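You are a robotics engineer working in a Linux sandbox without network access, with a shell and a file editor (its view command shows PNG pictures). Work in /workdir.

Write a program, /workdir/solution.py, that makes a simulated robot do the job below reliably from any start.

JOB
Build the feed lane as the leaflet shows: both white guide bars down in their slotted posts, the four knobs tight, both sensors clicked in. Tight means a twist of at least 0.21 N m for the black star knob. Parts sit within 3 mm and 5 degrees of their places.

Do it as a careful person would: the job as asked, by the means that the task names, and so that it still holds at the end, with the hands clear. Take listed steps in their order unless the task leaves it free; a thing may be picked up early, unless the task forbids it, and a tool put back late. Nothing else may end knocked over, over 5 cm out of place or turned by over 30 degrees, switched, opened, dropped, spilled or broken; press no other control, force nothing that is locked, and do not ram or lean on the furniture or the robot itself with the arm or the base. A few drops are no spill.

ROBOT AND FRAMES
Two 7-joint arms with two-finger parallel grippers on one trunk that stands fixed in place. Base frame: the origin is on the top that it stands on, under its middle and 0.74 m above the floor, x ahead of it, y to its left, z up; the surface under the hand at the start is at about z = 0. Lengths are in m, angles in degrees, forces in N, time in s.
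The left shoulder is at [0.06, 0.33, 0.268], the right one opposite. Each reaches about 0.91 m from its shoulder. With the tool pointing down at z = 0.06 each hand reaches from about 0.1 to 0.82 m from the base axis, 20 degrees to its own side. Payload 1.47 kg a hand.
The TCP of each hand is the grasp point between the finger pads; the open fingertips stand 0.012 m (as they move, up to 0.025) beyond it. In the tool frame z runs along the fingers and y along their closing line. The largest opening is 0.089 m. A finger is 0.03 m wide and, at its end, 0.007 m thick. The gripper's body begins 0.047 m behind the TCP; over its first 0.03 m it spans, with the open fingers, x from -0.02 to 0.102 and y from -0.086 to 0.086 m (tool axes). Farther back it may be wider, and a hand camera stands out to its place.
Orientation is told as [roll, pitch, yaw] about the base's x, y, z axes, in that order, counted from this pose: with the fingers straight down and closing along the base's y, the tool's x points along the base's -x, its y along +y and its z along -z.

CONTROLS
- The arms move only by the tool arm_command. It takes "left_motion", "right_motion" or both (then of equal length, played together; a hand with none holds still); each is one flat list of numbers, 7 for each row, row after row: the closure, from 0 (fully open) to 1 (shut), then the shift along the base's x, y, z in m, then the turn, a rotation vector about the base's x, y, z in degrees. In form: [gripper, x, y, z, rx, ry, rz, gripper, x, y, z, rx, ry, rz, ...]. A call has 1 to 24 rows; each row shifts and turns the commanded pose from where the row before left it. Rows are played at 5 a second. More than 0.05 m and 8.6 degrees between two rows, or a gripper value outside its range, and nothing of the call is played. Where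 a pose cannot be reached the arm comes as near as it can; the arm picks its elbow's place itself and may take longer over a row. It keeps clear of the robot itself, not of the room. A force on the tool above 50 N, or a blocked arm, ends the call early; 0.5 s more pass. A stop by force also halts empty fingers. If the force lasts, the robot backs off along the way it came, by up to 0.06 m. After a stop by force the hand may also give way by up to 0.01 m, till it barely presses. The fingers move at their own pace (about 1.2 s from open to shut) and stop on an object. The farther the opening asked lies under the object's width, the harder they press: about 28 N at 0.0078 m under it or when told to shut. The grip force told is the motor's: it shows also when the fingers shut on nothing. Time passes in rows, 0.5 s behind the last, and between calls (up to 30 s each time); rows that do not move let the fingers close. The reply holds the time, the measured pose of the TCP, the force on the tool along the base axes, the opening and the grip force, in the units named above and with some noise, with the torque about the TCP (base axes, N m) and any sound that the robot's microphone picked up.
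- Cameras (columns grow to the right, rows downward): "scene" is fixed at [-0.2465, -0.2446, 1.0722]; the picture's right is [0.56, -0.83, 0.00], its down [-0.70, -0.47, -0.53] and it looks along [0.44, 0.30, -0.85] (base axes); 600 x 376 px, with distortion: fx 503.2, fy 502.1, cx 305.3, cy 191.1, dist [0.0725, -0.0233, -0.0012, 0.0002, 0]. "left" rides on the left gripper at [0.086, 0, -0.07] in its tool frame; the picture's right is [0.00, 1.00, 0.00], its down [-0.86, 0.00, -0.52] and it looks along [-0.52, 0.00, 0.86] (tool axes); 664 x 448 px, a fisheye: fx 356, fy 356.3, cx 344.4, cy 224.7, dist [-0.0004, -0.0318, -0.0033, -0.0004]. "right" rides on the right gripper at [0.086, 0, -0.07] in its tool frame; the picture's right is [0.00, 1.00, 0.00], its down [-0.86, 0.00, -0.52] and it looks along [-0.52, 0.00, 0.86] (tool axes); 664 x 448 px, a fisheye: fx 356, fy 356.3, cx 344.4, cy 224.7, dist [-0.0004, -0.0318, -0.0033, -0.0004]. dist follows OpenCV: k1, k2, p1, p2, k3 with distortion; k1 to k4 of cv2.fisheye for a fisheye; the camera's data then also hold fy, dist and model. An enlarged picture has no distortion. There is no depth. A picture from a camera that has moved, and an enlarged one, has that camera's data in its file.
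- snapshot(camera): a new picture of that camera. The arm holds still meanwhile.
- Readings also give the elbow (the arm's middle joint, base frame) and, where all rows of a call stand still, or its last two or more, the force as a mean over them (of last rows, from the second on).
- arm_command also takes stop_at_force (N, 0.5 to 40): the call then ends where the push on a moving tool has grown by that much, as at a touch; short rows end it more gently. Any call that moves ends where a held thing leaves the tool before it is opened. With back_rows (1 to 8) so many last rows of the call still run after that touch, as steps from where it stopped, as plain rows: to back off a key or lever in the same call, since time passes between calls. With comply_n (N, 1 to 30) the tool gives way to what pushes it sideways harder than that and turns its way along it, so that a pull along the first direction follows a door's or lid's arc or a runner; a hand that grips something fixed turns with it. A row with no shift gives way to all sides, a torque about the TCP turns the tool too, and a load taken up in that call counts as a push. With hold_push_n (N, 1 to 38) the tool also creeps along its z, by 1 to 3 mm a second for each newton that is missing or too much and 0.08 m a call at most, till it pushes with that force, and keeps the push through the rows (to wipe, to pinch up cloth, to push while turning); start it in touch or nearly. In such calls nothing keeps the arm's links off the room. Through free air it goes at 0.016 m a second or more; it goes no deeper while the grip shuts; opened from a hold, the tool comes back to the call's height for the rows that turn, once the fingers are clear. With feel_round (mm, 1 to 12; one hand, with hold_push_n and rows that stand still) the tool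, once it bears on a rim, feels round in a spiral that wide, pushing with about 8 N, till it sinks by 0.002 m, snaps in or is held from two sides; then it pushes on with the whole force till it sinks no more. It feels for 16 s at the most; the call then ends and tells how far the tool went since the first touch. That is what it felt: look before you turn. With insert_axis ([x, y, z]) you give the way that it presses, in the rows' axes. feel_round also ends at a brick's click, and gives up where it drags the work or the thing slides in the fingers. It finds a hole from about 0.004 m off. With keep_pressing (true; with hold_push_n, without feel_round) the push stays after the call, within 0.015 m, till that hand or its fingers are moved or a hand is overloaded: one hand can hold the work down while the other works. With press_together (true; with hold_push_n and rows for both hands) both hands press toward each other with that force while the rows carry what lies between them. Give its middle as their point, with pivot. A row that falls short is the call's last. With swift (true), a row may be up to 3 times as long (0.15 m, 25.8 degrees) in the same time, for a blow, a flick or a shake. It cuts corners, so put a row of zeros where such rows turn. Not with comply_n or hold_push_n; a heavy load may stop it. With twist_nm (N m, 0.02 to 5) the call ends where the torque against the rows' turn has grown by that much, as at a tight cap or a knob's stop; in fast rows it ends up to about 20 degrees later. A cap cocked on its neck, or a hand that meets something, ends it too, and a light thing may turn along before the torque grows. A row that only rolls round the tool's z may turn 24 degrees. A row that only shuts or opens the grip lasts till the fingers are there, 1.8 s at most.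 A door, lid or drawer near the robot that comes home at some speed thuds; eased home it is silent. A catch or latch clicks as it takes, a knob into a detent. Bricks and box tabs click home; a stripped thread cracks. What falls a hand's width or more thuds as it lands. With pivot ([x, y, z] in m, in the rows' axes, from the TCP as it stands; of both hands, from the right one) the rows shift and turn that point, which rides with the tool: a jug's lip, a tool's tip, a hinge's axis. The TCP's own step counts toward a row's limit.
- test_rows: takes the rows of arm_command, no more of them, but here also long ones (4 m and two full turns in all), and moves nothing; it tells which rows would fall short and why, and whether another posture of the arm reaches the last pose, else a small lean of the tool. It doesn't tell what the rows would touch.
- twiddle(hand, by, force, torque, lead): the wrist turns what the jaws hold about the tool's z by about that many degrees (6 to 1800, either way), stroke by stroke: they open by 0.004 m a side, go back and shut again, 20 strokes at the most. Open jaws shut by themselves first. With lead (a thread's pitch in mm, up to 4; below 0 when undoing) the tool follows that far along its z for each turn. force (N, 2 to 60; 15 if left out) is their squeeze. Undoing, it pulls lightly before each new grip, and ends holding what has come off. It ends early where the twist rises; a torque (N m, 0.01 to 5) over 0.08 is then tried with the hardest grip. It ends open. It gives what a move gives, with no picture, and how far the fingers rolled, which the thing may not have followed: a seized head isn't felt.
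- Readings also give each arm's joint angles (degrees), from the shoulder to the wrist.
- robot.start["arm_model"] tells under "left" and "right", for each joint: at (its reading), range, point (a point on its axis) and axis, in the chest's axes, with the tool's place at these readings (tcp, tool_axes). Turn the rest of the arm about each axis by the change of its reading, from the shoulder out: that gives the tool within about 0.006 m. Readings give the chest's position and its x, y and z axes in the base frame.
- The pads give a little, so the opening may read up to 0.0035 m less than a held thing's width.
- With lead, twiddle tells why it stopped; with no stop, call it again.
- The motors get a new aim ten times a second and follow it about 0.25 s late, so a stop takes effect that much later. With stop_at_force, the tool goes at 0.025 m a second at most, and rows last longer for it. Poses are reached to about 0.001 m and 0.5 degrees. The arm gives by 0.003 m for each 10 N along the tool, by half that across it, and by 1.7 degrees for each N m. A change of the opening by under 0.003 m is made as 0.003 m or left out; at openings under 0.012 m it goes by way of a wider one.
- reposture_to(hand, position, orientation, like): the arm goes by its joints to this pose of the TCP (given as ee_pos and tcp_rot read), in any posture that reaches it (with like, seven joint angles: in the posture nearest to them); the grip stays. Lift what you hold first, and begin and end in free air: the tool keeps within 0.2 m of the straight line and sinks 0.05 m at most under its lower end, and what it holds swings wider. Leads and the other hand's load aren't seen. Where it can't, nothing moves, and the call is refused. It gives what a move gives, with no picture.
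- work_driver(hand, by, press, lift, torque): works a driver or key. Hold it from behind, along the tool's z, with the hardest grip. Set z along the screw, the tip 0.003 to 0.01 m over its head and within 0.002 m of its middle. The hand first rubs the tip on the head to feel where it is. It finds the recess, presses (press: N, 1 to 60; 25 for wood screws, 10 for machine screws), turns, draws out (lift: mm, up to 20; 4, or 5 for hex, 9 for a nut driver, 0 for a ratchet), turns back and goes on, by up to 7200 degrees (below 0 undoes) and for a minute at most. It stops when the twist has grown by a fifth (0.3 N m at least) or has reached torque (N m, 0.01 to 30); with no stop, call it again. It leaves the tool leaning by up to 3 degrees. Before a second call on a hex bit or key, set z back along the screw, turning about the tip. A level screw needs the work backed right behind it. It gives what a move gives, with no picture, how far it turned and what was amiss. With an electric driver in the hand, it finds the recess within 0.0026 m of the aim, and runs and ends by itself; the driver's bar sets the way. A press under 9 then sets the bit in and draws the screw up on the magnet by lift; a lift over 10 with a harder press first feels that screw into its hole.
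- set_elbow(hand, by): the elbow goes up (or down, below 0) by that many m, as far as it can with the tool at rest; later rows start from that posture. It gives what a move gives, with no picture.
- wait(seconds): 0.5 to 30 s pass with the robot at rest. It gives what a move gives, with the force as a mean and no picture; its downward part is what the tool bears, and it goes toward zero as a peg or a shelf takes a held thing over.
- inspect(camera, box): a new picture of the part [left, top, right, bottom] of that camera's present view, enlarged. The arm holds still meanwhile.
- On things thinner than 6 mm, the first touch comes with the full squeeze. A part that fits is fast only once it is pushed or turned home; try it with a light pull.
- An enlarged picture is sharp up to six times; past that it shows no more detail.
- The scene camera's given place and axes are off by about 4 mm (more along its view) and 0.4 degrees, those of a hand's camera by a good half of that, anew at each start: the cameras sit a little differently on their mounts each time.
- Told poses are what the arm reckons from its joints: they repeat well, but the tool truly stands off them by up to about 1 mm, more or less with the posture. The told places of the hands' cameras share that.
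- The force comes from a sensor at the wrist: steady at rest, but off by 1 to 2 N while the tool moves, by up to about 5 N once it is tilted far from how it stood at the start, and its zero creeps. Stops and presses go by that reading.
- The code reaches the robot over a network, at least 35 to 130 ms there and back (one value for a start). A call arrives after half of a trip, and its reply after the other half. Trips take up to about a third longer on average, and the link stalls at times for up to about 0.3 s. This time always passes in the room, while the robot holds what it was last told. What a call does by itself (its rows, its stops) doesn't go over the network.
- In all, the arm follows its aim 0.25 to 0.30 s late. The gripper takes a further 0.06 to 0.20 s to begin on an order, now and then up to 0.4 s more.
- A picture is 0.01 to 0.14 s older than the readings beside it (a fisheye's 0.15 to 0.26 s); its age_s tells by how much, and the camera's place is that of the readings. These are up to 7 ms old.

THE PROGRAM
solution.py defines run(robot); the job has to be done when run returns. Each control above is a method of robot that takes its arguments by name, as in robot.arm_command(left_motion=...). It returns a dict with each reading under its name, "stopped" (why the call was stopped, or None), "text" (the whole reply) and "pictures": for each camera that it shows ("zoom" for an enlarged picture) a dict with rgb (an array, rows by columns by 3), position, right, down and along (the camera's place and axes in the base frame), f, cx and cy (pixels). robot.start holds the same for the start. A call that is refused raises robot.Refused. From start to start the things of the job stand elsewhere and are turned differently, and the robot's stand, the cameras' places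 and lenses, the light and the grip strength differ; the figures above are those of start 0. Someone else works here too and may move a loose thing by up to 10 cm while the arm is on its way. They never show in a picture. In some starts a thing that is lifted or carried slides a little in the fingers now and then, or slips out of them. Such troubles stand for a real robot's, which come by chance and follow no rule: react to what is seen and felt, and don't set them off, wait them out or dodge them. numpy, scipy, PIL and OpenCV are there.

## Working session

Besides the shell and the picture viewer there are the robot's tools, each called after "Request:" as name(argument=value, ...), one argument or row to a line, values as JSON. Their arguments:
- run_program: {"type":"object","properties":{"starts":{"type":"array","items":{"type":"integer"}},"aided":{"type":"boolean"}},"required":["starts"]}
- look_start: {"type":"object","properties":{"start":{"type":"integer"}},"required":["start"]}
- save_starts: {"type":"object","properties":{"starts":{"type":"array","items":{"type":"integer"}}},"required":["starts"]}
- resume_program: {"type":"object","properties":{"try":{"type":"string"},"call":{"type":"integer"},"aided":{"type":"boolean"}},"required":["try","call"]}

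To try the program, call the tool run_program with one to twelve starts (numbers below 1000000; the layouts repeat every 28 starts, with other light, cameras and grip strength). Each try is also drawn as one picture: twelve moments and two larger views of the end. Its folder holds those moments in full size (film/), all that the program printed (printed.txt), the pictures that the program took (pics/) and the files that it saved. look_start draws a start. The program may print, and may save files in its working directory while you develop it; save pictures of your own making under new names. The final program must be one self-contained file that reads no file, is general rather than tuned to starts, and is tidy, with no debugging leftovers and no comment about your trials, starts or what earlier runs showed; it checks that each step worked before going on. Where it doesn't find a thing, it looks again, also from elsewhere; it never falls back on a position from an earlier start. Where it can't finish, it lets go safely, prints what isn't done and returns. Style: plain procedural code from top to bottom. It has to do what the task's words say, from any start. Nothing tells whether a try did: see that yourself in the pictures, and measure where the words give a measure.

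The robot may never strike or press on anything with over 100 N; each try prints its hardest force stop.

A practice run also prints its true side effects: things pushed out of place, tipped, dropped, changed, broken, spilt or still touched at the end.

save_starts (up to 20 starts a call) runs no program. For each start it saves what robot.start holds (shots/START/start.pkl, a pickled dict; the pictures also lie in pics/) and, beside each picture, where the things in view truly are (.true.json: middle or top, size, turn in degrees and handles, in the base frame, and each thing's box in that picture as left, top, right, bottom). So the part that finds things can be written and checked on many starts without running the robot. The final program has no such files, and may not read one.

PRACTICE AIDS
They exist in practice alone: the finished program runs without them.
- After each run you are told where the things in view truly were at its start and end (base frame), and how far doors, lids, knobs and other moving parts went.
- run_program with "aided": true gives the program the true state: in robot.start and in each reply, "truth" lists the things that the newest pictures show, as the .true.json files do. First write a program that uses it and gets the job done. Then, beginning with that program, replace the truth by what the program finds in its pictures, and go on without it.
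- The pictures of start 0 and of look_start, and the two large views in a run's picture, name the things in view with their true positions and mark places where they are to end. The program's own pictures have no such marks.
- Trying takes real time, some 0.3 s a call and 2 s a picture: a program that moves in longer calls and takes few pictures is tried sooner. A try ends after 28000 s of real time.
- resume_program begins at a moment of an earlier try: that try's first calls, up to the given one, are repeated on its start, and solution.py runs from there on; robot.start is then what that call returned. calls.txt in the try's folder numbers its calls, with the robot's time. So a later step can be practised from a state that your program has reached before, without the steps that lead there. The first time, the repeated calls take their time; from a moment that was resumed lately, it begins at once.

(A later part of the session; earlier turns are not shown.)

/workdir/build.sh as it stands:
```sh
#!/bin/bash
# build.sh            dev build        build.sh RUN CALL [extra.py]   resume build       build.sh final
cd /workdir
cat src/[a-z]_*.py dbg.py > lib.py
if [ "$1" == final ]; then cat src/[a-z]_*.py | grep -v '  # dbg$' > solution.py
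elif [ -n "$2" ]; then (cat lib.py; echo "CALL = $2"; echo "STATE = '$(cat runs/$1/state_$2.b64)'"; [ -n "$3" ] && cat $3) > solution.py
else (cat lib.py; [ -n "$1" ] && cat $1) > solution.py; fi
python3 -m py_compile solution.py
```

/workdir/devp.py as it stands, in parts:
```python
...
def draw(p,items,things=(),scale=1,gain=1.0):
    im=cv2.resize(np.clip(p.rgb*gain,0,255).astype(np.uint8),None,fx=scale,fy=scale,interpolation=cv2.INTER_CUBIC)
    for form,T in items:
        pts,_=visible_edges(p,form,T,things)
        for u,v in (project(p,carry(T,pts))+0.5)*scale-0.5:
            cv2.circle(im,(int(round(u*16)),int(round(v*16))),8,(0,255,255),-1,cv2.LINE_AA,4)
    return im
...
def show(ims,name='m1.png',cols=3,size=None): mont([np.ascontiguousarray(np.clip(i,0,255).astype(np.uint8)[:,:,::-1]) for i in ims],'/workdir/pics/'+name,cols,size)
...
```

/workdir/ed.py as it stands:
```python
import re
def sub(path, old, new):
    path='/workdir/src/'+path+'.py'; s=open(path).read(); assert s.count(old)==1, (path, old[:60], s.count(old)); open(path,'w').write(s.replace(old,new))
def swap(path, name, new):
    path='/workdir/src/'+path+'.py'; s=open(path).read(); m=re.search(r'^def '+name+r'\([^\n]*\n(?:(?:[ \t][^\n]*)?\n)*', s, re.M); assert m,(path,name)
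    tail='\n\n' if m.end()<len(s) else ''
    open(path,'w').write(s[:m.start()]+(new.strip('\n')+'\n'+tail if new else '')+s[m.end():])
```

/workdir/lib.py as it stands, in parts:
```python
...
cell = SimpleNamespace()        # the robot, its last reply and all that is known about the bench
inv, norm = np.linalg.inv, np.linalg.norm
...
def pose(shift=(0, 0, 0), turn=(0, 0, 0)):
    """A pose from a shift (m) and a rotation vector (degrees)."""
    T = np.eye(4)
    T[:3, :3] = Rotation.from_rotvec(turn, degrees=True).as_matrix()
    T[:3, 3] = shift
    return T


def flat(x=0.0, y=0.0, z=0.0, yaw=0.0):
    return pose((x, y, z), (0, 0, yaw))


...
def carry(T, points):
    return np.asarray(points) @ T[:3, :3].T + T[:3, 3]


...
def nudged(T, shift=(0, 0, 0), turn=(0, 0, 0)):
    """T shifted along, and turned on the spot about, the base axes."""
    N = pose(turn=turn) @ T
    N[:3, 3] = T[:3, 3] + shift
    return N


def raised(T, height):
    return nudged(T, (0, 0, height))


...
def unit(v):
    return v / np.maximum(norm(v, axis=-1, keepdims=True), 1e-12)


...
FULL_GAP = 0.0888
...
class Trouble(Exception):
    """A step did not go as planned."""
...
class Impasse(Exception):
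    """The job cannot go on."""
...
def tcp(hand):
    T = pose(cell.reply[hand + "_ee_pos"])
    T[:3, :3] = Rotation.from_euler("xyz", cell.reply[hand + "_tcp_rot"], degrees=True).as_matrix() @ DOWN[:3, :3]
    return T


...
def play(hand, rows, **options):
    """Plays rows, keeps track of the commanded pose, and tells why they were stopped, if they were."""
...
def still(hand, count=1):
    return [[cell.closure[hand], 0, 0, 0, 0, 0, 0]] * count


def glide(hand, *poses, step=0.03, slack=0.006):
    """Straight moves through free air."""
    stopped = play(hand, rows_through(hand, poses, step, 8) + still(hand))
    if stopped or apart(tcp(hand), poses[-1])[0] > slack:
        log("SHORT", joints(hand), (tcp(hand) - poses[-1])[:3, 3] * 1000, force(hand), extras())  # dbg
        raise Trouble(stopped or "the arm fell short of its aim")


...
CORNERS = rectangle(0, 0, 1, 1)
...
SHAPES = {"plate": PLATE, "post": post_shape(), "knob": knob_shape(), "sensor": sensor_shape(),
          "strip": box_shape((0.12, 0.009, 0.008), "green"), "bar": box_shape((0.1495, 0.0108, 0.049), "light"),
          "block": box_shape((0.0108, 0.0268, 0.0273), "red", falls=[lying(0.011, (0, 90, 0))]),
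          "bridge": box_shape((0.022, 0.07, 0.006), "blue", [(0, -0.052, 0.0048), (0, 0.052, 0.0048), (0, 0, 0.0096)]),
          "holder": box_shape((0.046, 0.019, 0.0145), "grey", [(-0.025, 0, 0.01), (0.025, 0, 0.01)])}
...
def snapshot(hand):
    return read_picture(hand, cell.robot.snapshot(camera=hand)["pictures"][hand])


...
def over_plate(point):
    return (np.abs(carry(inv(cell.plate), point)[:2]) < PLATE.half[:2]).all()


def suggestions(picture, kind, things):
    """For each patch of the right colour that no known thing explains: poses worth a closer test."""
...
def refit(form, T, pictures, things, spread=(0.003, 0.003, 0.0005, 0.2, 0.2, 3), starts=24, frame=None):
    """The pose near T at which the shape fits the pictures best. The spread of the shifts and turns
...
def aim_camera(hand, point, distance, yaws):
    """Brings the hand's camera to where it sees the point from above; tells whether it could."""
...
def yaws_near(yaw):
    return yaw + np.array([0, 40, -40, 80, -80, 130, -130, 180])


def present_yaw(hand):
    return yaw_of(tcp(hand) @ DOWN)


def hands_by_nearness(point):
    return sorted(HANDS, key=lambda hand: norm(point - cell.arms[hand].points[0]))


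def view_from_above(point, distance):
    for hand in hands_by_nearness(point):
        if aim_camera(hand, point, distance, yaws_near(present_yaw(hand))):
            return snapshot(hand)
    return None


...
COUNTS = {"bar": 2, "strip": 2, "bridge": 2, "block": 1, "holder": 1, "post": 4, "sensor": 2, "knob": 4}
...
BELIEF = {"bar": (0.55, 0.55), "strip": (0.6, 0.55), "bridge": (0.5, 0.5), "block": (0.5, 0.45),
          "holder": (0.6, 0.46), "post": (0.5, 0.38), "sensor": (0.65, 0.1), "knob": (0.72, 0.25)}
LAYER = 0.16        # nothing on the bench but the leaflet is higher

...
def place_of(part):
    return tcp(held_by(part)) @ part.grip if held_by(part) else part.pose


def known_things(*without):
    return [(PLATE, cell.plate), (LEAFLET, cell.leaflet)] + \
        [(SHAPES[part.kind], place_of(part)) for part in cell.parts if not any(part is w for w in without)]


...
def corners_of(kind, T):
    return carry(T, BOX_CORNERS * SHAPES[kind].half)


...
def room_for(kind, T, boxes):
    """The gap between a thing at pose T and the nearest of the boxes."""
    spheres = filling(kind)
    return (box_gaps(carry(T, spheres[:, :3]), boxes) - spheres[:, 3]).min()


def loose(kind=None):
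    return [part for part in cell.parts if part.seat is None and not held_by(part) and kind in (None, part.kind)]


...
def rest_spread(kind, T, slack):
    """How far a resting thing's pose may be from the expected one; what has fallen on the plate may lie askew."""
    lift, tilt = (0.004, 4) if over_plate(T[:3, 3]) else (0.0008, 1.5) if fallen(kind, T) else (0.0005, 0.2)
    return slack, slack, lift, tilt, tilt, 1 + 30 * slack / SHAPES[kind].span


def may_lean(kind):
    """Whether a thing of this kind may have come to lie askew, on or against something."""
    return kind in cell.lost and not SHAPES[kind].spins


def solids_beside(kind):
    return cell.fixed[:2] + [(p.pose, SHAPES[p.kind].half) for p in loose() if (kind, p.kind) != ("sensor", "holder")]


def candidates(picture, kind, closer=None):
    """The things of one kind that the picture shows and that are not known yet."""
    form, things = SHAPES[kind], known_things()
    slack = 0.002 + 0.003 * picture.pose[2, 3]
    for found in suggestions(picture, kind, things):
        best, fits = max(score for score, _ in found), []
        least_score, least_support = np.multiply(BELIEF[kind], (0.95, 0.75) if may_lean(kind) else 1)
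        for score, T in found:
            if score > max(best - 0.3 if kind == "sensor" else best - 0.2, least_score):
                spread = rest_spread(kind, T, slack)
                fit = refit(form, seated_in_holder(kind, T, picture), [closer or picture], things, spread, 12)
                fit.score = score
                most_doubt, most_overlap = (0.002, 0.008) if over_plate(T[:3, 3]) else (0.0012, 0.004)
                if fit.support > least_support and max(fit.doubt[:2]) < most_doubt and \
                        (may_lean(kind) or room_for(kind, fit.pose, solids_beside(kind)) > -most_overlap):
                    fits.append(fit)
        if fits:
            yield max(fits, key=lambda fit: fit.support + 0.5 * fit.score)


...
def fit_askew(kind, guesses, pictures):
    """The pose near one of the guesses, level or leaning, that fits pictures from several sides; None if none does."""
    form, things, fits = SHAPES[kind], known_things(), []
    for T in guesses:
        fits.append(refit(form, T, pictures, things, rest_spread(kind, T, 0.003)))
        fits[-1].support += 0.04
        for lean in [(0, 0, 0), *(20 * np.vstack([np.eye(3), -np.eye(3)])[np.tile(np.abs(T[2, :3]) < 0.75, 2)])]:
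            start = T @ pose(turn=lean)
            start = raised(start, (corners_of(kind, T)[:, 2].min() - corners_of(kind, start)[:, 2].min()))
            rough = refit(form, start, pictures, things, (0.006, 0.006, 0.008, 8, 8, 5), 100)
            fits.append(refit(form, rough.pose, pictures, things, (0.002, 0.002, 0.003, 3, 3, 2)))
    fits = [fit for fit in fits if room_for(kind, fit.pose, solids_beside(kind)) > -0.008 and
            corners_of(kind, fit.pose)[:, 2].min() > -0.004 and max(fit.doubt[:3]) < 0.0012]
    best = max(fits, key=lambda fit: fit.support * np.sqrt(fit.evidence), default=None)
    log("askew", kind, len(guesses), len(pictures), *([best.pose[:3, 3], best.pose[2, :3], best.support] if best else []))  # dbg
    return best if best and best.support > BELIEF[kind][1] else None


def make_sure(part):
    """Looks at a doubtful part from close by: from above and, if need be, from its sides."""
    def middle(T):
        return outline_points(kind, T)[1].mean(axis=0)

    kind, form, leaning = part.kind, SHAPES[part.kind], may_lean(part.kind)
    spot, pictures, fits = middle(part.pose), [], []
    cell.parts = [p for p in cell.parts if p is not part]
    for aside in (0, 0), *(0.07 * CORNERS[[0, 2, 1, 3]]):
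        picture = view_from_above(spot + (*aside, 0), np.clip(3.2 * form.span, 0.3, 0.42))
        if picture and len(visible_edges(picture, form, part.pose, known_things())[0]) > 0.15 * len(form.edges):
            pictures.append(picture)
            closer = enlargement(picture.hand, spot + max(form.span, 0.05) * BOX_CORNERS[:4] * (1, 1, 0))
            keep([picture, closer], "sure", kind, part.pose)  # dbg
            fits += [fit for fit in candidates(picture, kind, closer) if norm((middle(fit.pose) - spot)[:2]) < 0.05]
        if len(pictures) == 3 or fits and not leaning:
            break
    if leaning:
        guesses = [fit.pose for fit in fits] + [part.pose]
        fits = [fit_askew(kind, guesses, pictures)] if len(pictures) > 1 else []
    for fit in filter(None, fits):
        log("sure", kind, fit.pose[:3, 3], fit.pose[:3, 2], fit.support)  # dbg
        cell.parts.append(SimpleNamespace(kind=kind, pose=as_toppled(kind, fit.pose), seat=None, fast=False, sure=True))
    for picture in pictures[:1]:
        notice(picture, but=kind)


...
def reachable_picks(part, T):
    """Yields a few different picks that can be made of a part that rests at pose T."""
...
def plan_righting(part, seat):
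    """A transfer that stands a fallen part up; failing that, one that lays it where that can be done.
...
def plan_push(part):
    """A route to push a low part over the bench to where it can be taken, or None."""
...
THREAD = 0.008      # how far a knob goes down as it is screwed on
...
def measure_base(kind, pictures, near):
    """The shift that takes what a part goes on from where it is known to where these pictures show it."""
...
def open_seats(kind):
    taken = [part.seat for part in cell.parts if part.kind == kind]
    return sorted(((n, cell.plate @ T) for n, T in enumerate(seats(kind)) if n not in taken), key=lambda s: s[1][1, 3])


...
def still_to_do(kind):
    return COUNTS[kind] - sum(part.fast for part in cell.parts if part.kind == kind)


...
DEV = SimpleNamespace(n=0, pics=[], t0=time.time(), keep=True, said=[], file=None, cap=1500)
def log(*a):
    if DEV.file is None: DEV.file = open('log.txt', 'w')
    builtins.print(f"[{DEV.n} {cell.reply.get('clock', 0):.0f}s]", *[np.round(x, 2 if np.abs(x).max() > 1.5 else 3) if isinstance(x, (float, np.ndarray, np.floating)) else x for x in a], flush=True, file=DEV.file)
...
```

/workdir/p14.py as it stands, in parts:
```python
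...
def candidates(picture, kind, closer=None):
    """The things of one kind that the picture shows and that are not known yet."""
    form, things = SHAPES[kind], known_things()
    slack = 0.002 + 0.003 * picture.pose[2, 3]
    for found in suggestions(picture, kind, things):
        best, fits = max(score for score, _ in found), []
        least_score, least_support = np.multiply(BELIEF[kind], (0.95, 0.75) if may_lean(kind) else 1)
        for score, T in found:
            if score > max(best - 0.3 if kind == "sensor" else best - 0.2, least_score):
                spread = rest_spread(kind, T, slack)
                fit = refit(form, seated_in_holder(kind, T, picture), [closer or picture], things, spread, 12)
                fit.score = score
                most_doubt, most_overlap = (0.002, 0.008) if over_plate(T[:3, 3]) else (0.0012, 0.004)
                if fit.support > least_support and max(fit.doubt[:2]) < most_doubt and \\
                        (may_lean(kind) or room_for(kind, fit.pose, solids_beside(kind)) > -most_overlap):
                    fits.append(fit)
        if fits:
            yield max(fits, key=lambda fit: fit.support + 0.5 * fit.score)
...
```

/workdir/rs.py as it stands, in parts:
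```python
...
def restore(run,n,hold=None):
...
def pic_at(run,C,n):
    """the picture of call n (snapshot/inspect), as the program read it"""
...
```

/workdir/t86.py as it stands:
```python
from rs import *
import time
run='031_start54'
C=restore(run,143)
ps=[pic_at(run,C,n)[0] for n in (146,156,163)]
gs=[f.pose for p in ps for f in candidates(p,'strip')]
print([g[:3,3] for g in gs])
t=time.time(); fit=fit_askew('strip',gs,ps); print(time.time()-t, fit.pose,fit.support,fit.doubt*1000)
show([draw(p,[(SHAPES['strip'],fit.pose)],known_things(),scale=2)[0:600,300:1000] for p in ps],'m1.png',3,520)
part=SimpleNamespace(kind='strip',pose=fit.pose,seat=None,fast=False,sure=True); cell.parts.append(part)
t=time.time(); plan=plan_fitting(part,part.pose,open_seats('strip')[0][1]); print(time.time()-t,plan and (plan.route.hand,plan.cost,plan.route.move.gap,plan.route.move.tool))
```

View /workdir/pics/m1.png

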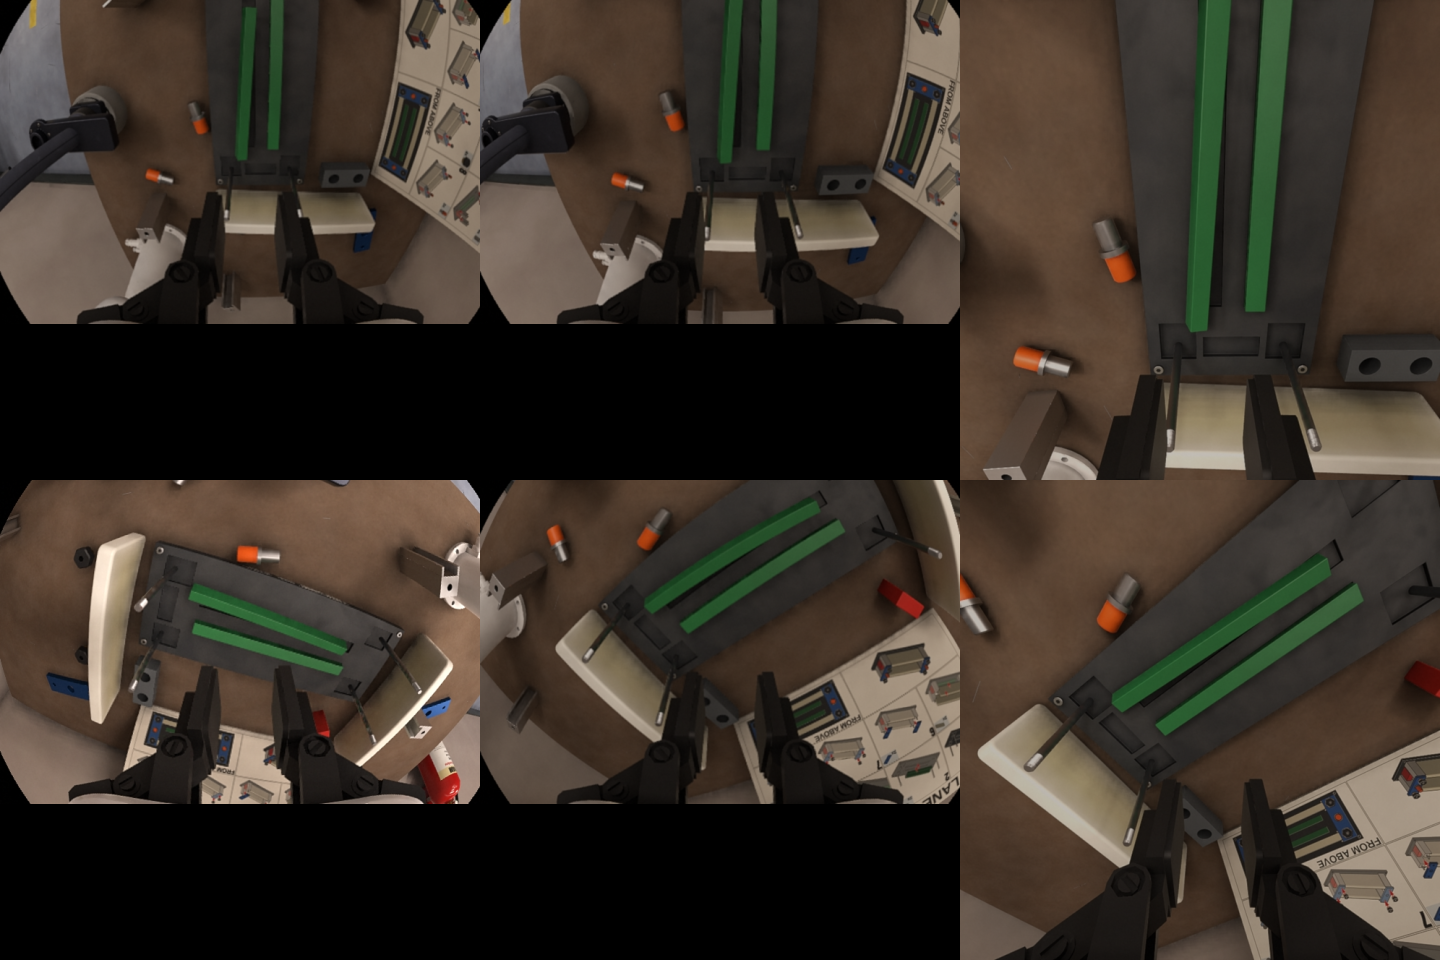

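```bash
cd /workdir; cat > t87.py <<'E'
from rs import *
import time
run='031_start54'
C=restore(run,143)
ps=[pic_at(run,C,n)[0] for n in (146,156,163)]
print([p.hand for p in ps])
form=SHAPES['strip']; things=known_things()
for reg in (0,1):
    if reg:
        for p in ps:
            S=measure_base('strip',[p],np.array([.259,.035,.02])); print((carry(S,(.259,.035,.02))-(.259,.035,.02))*1000); back=inv(S); p.pose, p.fingers = back @ p.pose, [(f, back @ T) for f, T in p.fingers]
    res=[]
    for roll in range(-90,90,15):
        T=flat(.259,.035,.025,86.5)@pose(turn=(roll,0,0))
        f=refit(form,T,ps,things,(0.002,0.002,0.003,3,6,2),60); res.append(f)
        print(roll,f.pose[:3,3],round(np.degrees(np.arctan2(f.pose[2,1],f.pose[2,2]))),round(np.degrees(f.pose[2,0]),1),round(f.support,3),round(f.evidence))
fit=max(res,key=lambda f:f.support)
show([draw(p,[(form,fit.pose)],things,scale=2)[0:600,300:1000] for p in ps],'m1.png',3,620)
E
OMP_NUM_THREADS=1 python3 t87.py
```

```text
['left', 'right', 'left']
-90 [0.257 0.035 0.028] -77 -1.8 0.565 273
-75 [0.257 0.035 0.028] -76 -1.8 0.569 274
-60 [0.257 0.035 0.028] -76 -1.7 0.57 275
-45 [0.257 0.035 0.028] -75 -1.5 0.568 274
-30 [0.258 0.035 0.027] -5 -1.2 0.426 196
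-15 [0.258 0.035 0.027] -4 -1.2 0.432 198
0 [0.258 0.035 0.028] 17 -1.8 0.47 214
15 [0.258 0.035 0.027] 17 -1.6 0.47 214
30 [0.258 0.035 0.027] 18 -1.5 0.474 214
45 [0.256 0.035 0.028] 28 -1.5 0.394 187
60 [0.263 0.034 0.024] 65 -1.2 0.459 210
75 [0.259 0.035 0.025] 94 -1.3 0.481 170
[-1.584 -0.098  0.206]
[ 0.09  -0.556  0.122]
[-2.007 -0.038  0.133]
-90 [0.259 0.035 0.024] -76 -1.4 0.732 311
-75 [0.259 0.035 0.024] -76 -1.3 0.733 316
-60 [0.259 0.035 0.024] -76 -1.3 0.731 316
-45 [0.259 0.035 0.024] -75 -1.2 0.726 316
-30 [0.264 0.035 0.02 ] -25 -1.1 0.441 175
-15 [0.261 0.035 0.022] -12 -1.0 0.43 155
0 [0.259 0.035 0.026] 5 -1.1 0.502 229
15 [0.26  0.035 0.023] 18 -1.5 0.545 238
30 [0.26  0.035 0.023] 18 -1.4 0.547 240
45 [0.258 0.035 0.025] 24 -1.4 0.491 223
60 [0.265 0.035 0.021] 67 -0.8 0.454 182
75 [0.263 0.035 0.021] 81 -1.1 0.471 153
```

View /workdir/pics/m1.png

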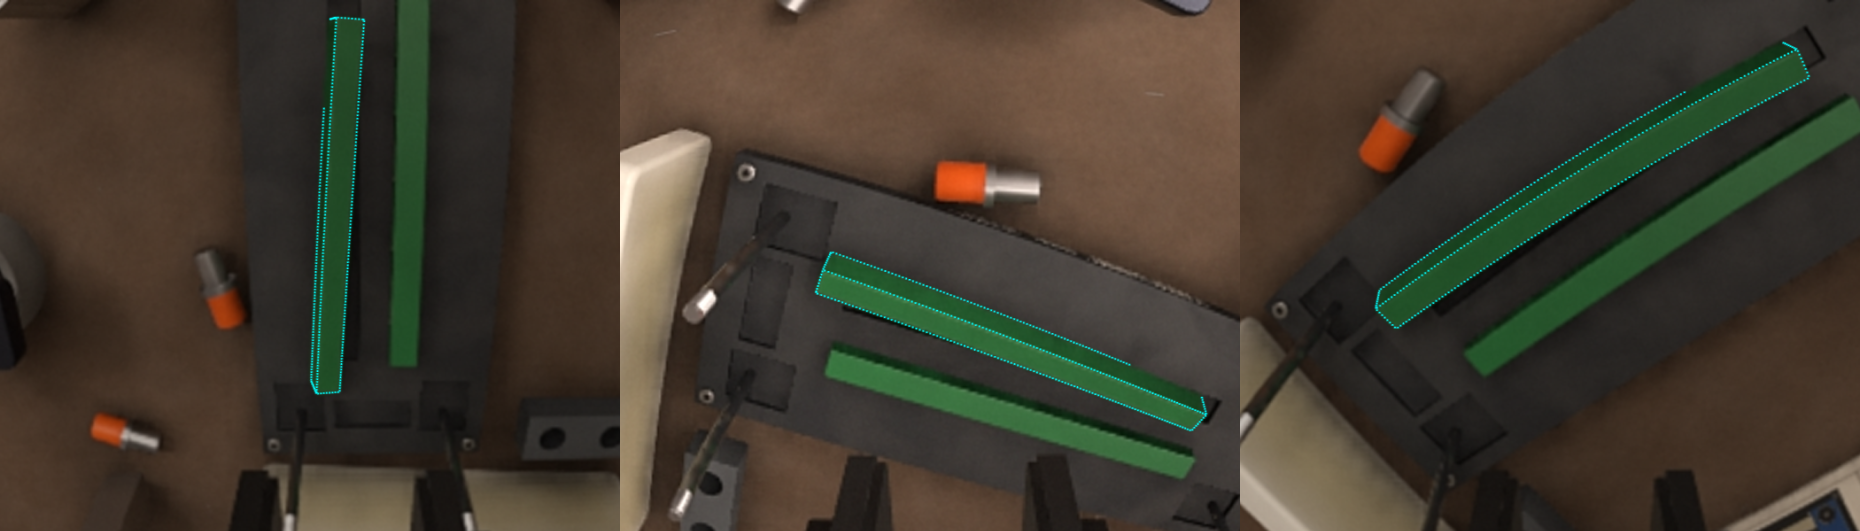

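```bash
cd /workdir; cat > p15.py <<'E'
from ed import *
swap('f_find', 'view_from_above', '''
def view_from_above(point, distance, aside=(0, 0)):
    for hand in hands_by_nearness(point):
        if aim_camera(hand, point + (*aside, 0), distance, yaws_near(present_yaw(hand))):
            return snapshot(hand)
    return None
''')
sub('g_parts', 'view_from_above(spot + (*aside, 0), np.clip(3.2 * form.span, 0.3, 0.42))', 'view_from_above(spot, np.clip(3.2 * form.span, 0.3, 0.42), aside)')
sub('g_parts', '''        guesses = [fit.pose for fit in fits] + [part.pose]
''', '''        guesses = [fit.pose for fit in fits] + [part.pose] + [part.pose @ pose(turn=(90, 0, 0))] * (kind == "strip")
''')
sub('g_parts', '''            start = raised(start, (corners_of(kind, T)[:, 2].min() - corners_of(kind, start)[:, 2].min()))
''', '''            start = raised(start, (corners_of(kind, T)[:, 2].min() - corners_of(kind, start)[:, 2].min()) * (form.span < 0.1))
''')
E
python3 p15.py; ./build.sh; sed -i "s/for n in (146,156,163)/for n in (146,149,163)/; s/^print(\[g/gs+=[gs[0]@pose(turn=(90,0,0))]; print([g/; s/plan=plan_fitting(part,part.pose,open_seats('strip')\[0\]\[1\])/plan=plan_righting(part,open_seats('strip')[0][1])/" t86.py; OMP_NUM_THREADS=1 python3 t86.py; cat > t88.py <<'E'
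from rs import *
import time
run='031_start46'
C=restore(run,812)
print(cell.lost.keys())
ims=[]
for n in [n for n in range(812,850) if C[n][1]=='snapshot']:
    p,f=pic_at(run,C,n); z=pic_at(run,C,n+1)[0] if C[n+1][1]=='inspect' else None
    print(n,p.pose[:3,3],z is not None); things=known_things()
    for found in suggestions(p,'knob',things):
        if norm(found[0][1][:2,3]-(0.005,-0.063))>0.05: continue
        for score,T in sorted(found,key=lambda f:-f[0])[:3]:
            fit=refit(SHAPES['knob'],T,[z or p],things,rest_spread('knob',T,0.002+0.003*p.pose[2,3]),12)
            print('  ',round(score,2),T[:3,3],round(T[2,2],1),'->',fit.pose[:3,3],fit.pose[:3,2],round(fit.support,2),fit.doubt[:3]*1000)
    ims+=[(z or p).rgb]
show(ims[:6],'m1.png',3,480)
E
OMP_NUM_THREADS=1 python3 t88.py
```

```text
[array([0.257, 0.035, 0.031]), array([0.257, 0.034, 0.026]), array([0.257, 0.035, 0.031])]
3.344357967376709 [[ 0.063  0.248  0.967  0.257]
 [ 0.998  0.009 -0.067  0.035]
 [-0.025  0.969 -0.247  0.024]
 [ 0.     0.     0.     1.   ]] 0.773945323927011 [  0.15    0.735   0.907 845.272 850.708 200.547]
12.538635015487671 ('right', np.float64(0.28385630444160065), np.float64(0.03949695680776748), array([[-0.069, -0.998,  0.   ,  0.257],
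       [-0.998,  0.069,  0.   ,  0.035],
       [-0.   , -0.   , -1.   ,  0.056],
       [ 0.   ,  0.   ,  0.   ,  1.   ]]))
dict_keys([])
819 [ 0.11  -0.055  0.4  ] False
822 [ 0.022 -0.187  0.34 ] False
825 [ 0.21  -0.104  0.327] False
828 [ 0.182 -0.028  0.339] False
832 [ 0.56  -0.126  0.48 ] False
835 [0.623 0.218 0.484] False
838 [0.422 0.218 0.484] False
841 [0.252 0.218 0.484] False
844 [ 0.26  -0.126  0.479] False
848 [ 0.362 -0.493  0.439] False
```

View /workdir/pics/m1.png

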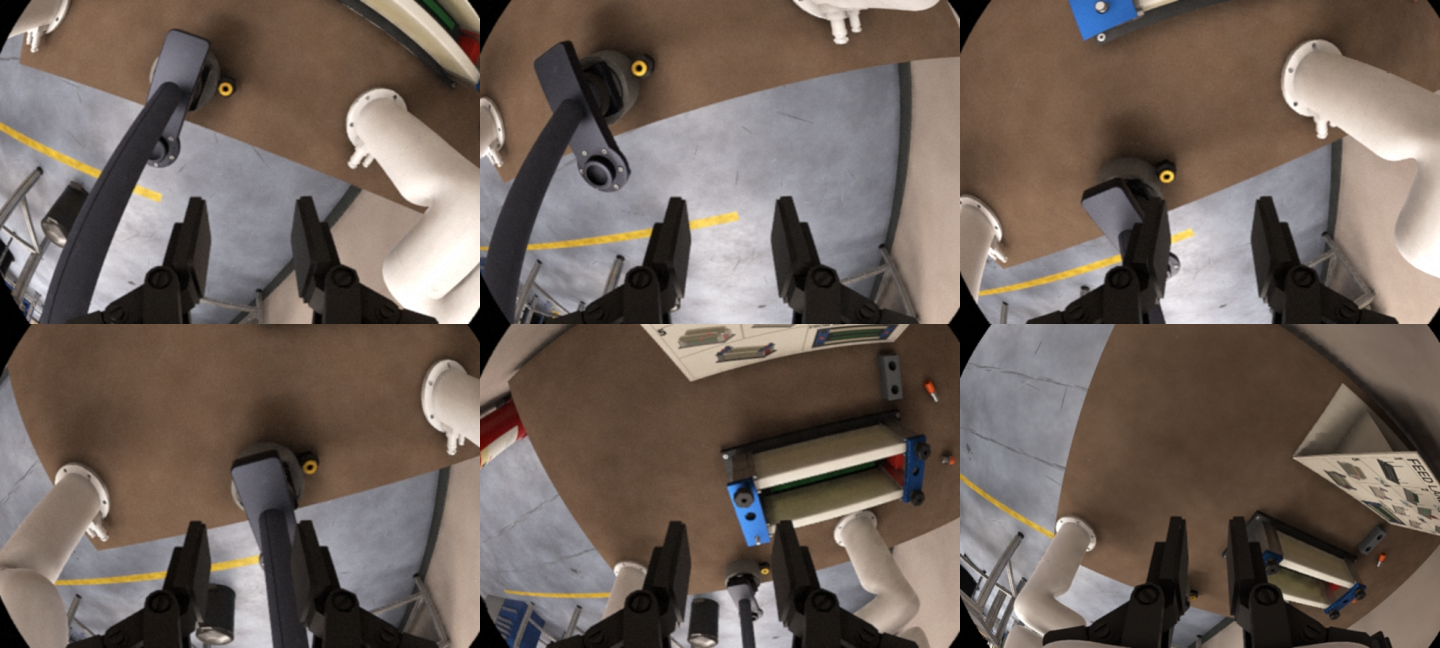

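```bash
cd /workdir; cat > p16.py <<'E'
from ed import *
sub('g_parts', '''    for aside in (0, 0), *(0.07 * CORNERS[[0, 2, 1, 3]]):
        picture = view_from_above(spot, np.clip(3.2 * form.span, 0.3, 0.42), aside)
''', '''    for *aside, distance in CLOSE_VIEWS:
        picture = view_from_above(spot, np.clip(3.2 * form.span, distance, 0.42), aside)
''')
sub('g_parts', '''LAYER = 0.16 ''', '''# Where a camera is aimed beside a thing for a close look, and from how far.
CLOSE_VIEWS = [(0, 0, 0.3), (0.07, 0.07, 0.3), (-0.07, -0.07, 0.3), (0.07, -0.07, 0.3), (-0.07, 0.07, 0.3),
               (0, 0, 0.4), (0.13, 0, 0.36), (0, 0.13, 0.36), (0, -0.13, 0.36), (-0.13, 0, 0.36)]
LAYER = 0.16 ''')
E
python3 p16.py; ./build.sh; cat > t89.py <<'E'
from rs import *
import time
run='031_start46'
C=restore(run,819); cell.lost={'knob':flat(.03,-.08,.1)}
cell.parts=[p for p in cell.parts if not(p.kind=='knob' and p.pose[0,3]<0.06)]
for n in (819,822,828):
    p,f=pic_at(run,C,n); things=known_things()
    for found in suggestions(p,'knob',things):
        if norm(found[0][1][:2,3]-(0.005,-0.063))>0.05: continue
        for score,T in sorted(found,key=lambda f:-f[0])[:2]+[f for f in found if f[1][2,2]<-0.9]:
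            fit=refit(SHAPES['knob'],T,[p],things,rest_spread('knob',T,0.002+0.003*p.pose[2,3]),12)
            print(n,'  ',round(score,2),T[:3,3],round(T[2,2],1),'->',fit.pose[:3,3],fit.pose[:3,2],round(fit.support,2),fit.doubt[:3]*1000)
for xy in ((.004,-.063),(.03,-.056),(.01,-.075)):
    part=SimpleNamespace(kind='knob',pose=pose((*xy,.012),(180,0,0)),seat=None,fast=False,sure=True); cell.parts.append(part)
    t=time.time(); plan=plan_righting(part,open_seats('knob')[0][1]); print(xy,time.time()-t,plan and (plan.route.hand,plan.cost,plan.route.move.gap,plan.route.move.tool))
    if not plan:
        r=plan_push(part); print(time.time()-t, r and (r.hand,r.cost,r.move.tool,r.move.poses[3][:3,3]))
    cell.parts.pop()
E
OMP_NUM_THREADS=1 python3 t89.py
```

```text
819    0.81 [ 0.005 -0.06   0.014] 0.0 -> [ 0.005 -0.061  0.014] [0.724 0.69  0.   ] 0.24 [0.756 0.767 0.798]
819    0.78 [ 0.005 -0.062  0.014] 0.0 -> [ 0.006 -0.063  0.014] [-0.013  1.     0.   ] 0.18 [1.014 0.823 0.798]
819    0.68 [ 0.004 -0.061  0.012] -1.0 -> [ 0.004 -0.062  0.012] [ 0.004 -0.002 -1.   ] 0.6 [0.504 0.446 0.796]
822    0.46 [ 0.004 -0.06   0.012] -1.0 -> [ 0.004 -0.062  0.012] [ 0.003 -0.007 -1.   ] 0.58 [0.332 0.454 0.792]
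822    0.46 [ 0.004 -0.06   0.012] -1.0 -> [ 0.004 -0.062  0.012] [ 0.003 -0.007 -1.   ] 0.58 [0.332 0.454 0.792]
828    0.75 [ 0.005 -0.061  0.014] 0.0 -> [ 0.005 -0.059  0.014] [0.719 0.695 0.007] 0.3 [0.784 0.706 0.79 ]
828    0.73 [ 0.004 -0.062  0.014] 0.4 -> [ 0.007 -0.064  0.014] [0.653 0.628 0.423] 0.33 [0.654 0.513 0.788]
828    0.69 [ 0.002 -0.061  0.012] -1.0 -> [ 0.005 -0.063  0.012] [ 0.004  0.001 -1.   ] 0.63 [0.563 0.456 0.788]
(0.004, -0.063) 3.5426251888275146 None
76.65657806396484 None
(0.03, -0.056) 3.0523266792297363 None
61.33236289024353 ('left', np.float64(7.391770368930661), array([[-0.406,  0.707, -0.579,  0.063],
       [ 0.406,  0.707,  0.579, -0.072],
       [ 0.819,  0.   , -0.574,  0.044],
       [ 0.   ,  0.   ,  0.   ,  1.   ]]), array([ 0.018, -0.118,  0.044]))
(0.01, -0.075) 2.808067560195923 None
57.48560667037964 ('left', np.float64(5.119099744131317), array([[-0.872, -0.47 ,  0.136,  0.046],
       [-0.369,  0.814,  0.449, -0.075],
       [-0.321,  0.342, -0.883,  0.03 ],
       [ 0.   ,  0.   ,  0.   ,  1.   ]]), array([ 0.014, -0.094,  0.03 ]))
```

```bash
cd /workdir; cat > p17.py <<'E'
from ed import *
sub('g_parts', '''        least_score, least_support = np.multiply(BELIEF[kind], (0.95, 0.75) if may_lean(kind) else 1)
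''', '')
sub('g_parts', '''    slack = 0.002 + 0.003 * picture.pose[2, 3]
''', '''    slack = 0.002 + 0.003 * picture.pose[2, 3]
    least_score, least_support = np.multiply(BELIEF[kind], (0.85, 0.75) if kind in cell.lost else 1)
''')
sub('g_parts', '''                if fit.support > least_support and max(fit.doubt[:2]) < most_doubt and \\
                        (may_lean(kind) or room_for(kind, fit.pose, solids_beside(kind)) > -most_overlap):
''', '''                plausible = may_lean(kind) or fit.support + score > sum(BELIEF[kind]) and \\
                    room_for(kind, fit.pose, solids_beside(kind)) > -most_overlap
                if plausible and fit.support > least_support and max(fit.doubt[:2]) < most_doubt:
''')
E
python3 p17.py; cat > inj.py <<'E'
DEV.cap = 2200
INJ = SimpleNamespace(rng=None, done={})
real_bring = bring
def bring(hand, goals):
    part = cell.held[hand]; origin = place_of(part)[:3, 3].copy()
    goal = real_bring(hand, goals)
    if INJ.rng is None: INJ.rng = np.random.default_rng(int(abs(cell.robot.start["right_ee_pos"][0]) * 1e4))
    if part.kind != "bar" and over_plate(goal[:3, 3]) and INJ.done.get(part.kind, 0) < 1 + (part.kind == "knob") and INJ.rng.uniform() < 0.7:
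        INJ.done[part.kind] = INJ.done.get(part.kind, 0) + 1
        way = (origin - goal[:3, 3]) * (1, 1, 0)
        shift = unit(way) * INJ.rng.choice([0.004, 0.015, 0.04, 0.07, 0.1]) + INJ.rng.normal(size=3) * (0.004, 0.004, 0)
        with suppress(Trouble):
            glide(hand, nudged(tcp(hand), shift))
        log("INJECT", part.kind, place_of(part)[:3, 3], place_of(part)[:3, 3] - cell.plate[:3, 3])
        c = cell.closure[hand]
        cell.closure[hand] = 1 - (part.grasp.width + 0.008) / FULL_GAP; play(hand, still(hand, 2))
        cell.closure[hand] = c; play(hand, still(hand, 4))
        raise Trouble("injected drop")
    return goal
def tighten(part):
    part.fast = True; part.pose = raised(part.pose, THREAD)
real_fit_next = fit_next
def fit_next(kind):
    try:
        if DEV.said[-3:] and all("can be reached" in t for t in DEV.said[-2:]) and len(DEV.said) > 1:
            DEV.said.append("x"); raise Impasse("unreachable twice")
        real_fit_next(kind)
    except Impasse as e:
        if kind not in ("strip", "block", "knob", "sensor"): raise
        print(f"GIVEN UP {kind}: {e}")
        COUNTS[kind] -= 1; cell.lost.pop(kind, None)
        for p in loose(kind):
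            if len(loose(kind)) > still_to_do(kind) and not any(reachable_picks(p, p.pose)): p.seat, p.fast = 9, True; COUNTS[kind] += 1
E
./build.sh inj.py; rm -rf bak/src_32; cp -r src bak/src_32; OMP_NUM_THREADS=1 timeout 500 python3 t14.py 13 2>&1 | tail -5
```

```text
13 stR stR blR AHEAD sensor (seL22*4>0.45,-0.10)[21]poR15 poR15 poR poL*2 [9]baR15 baR brR brR knR+r[9] knR+r knR+l knL+l seR36+r seR45+l 
```

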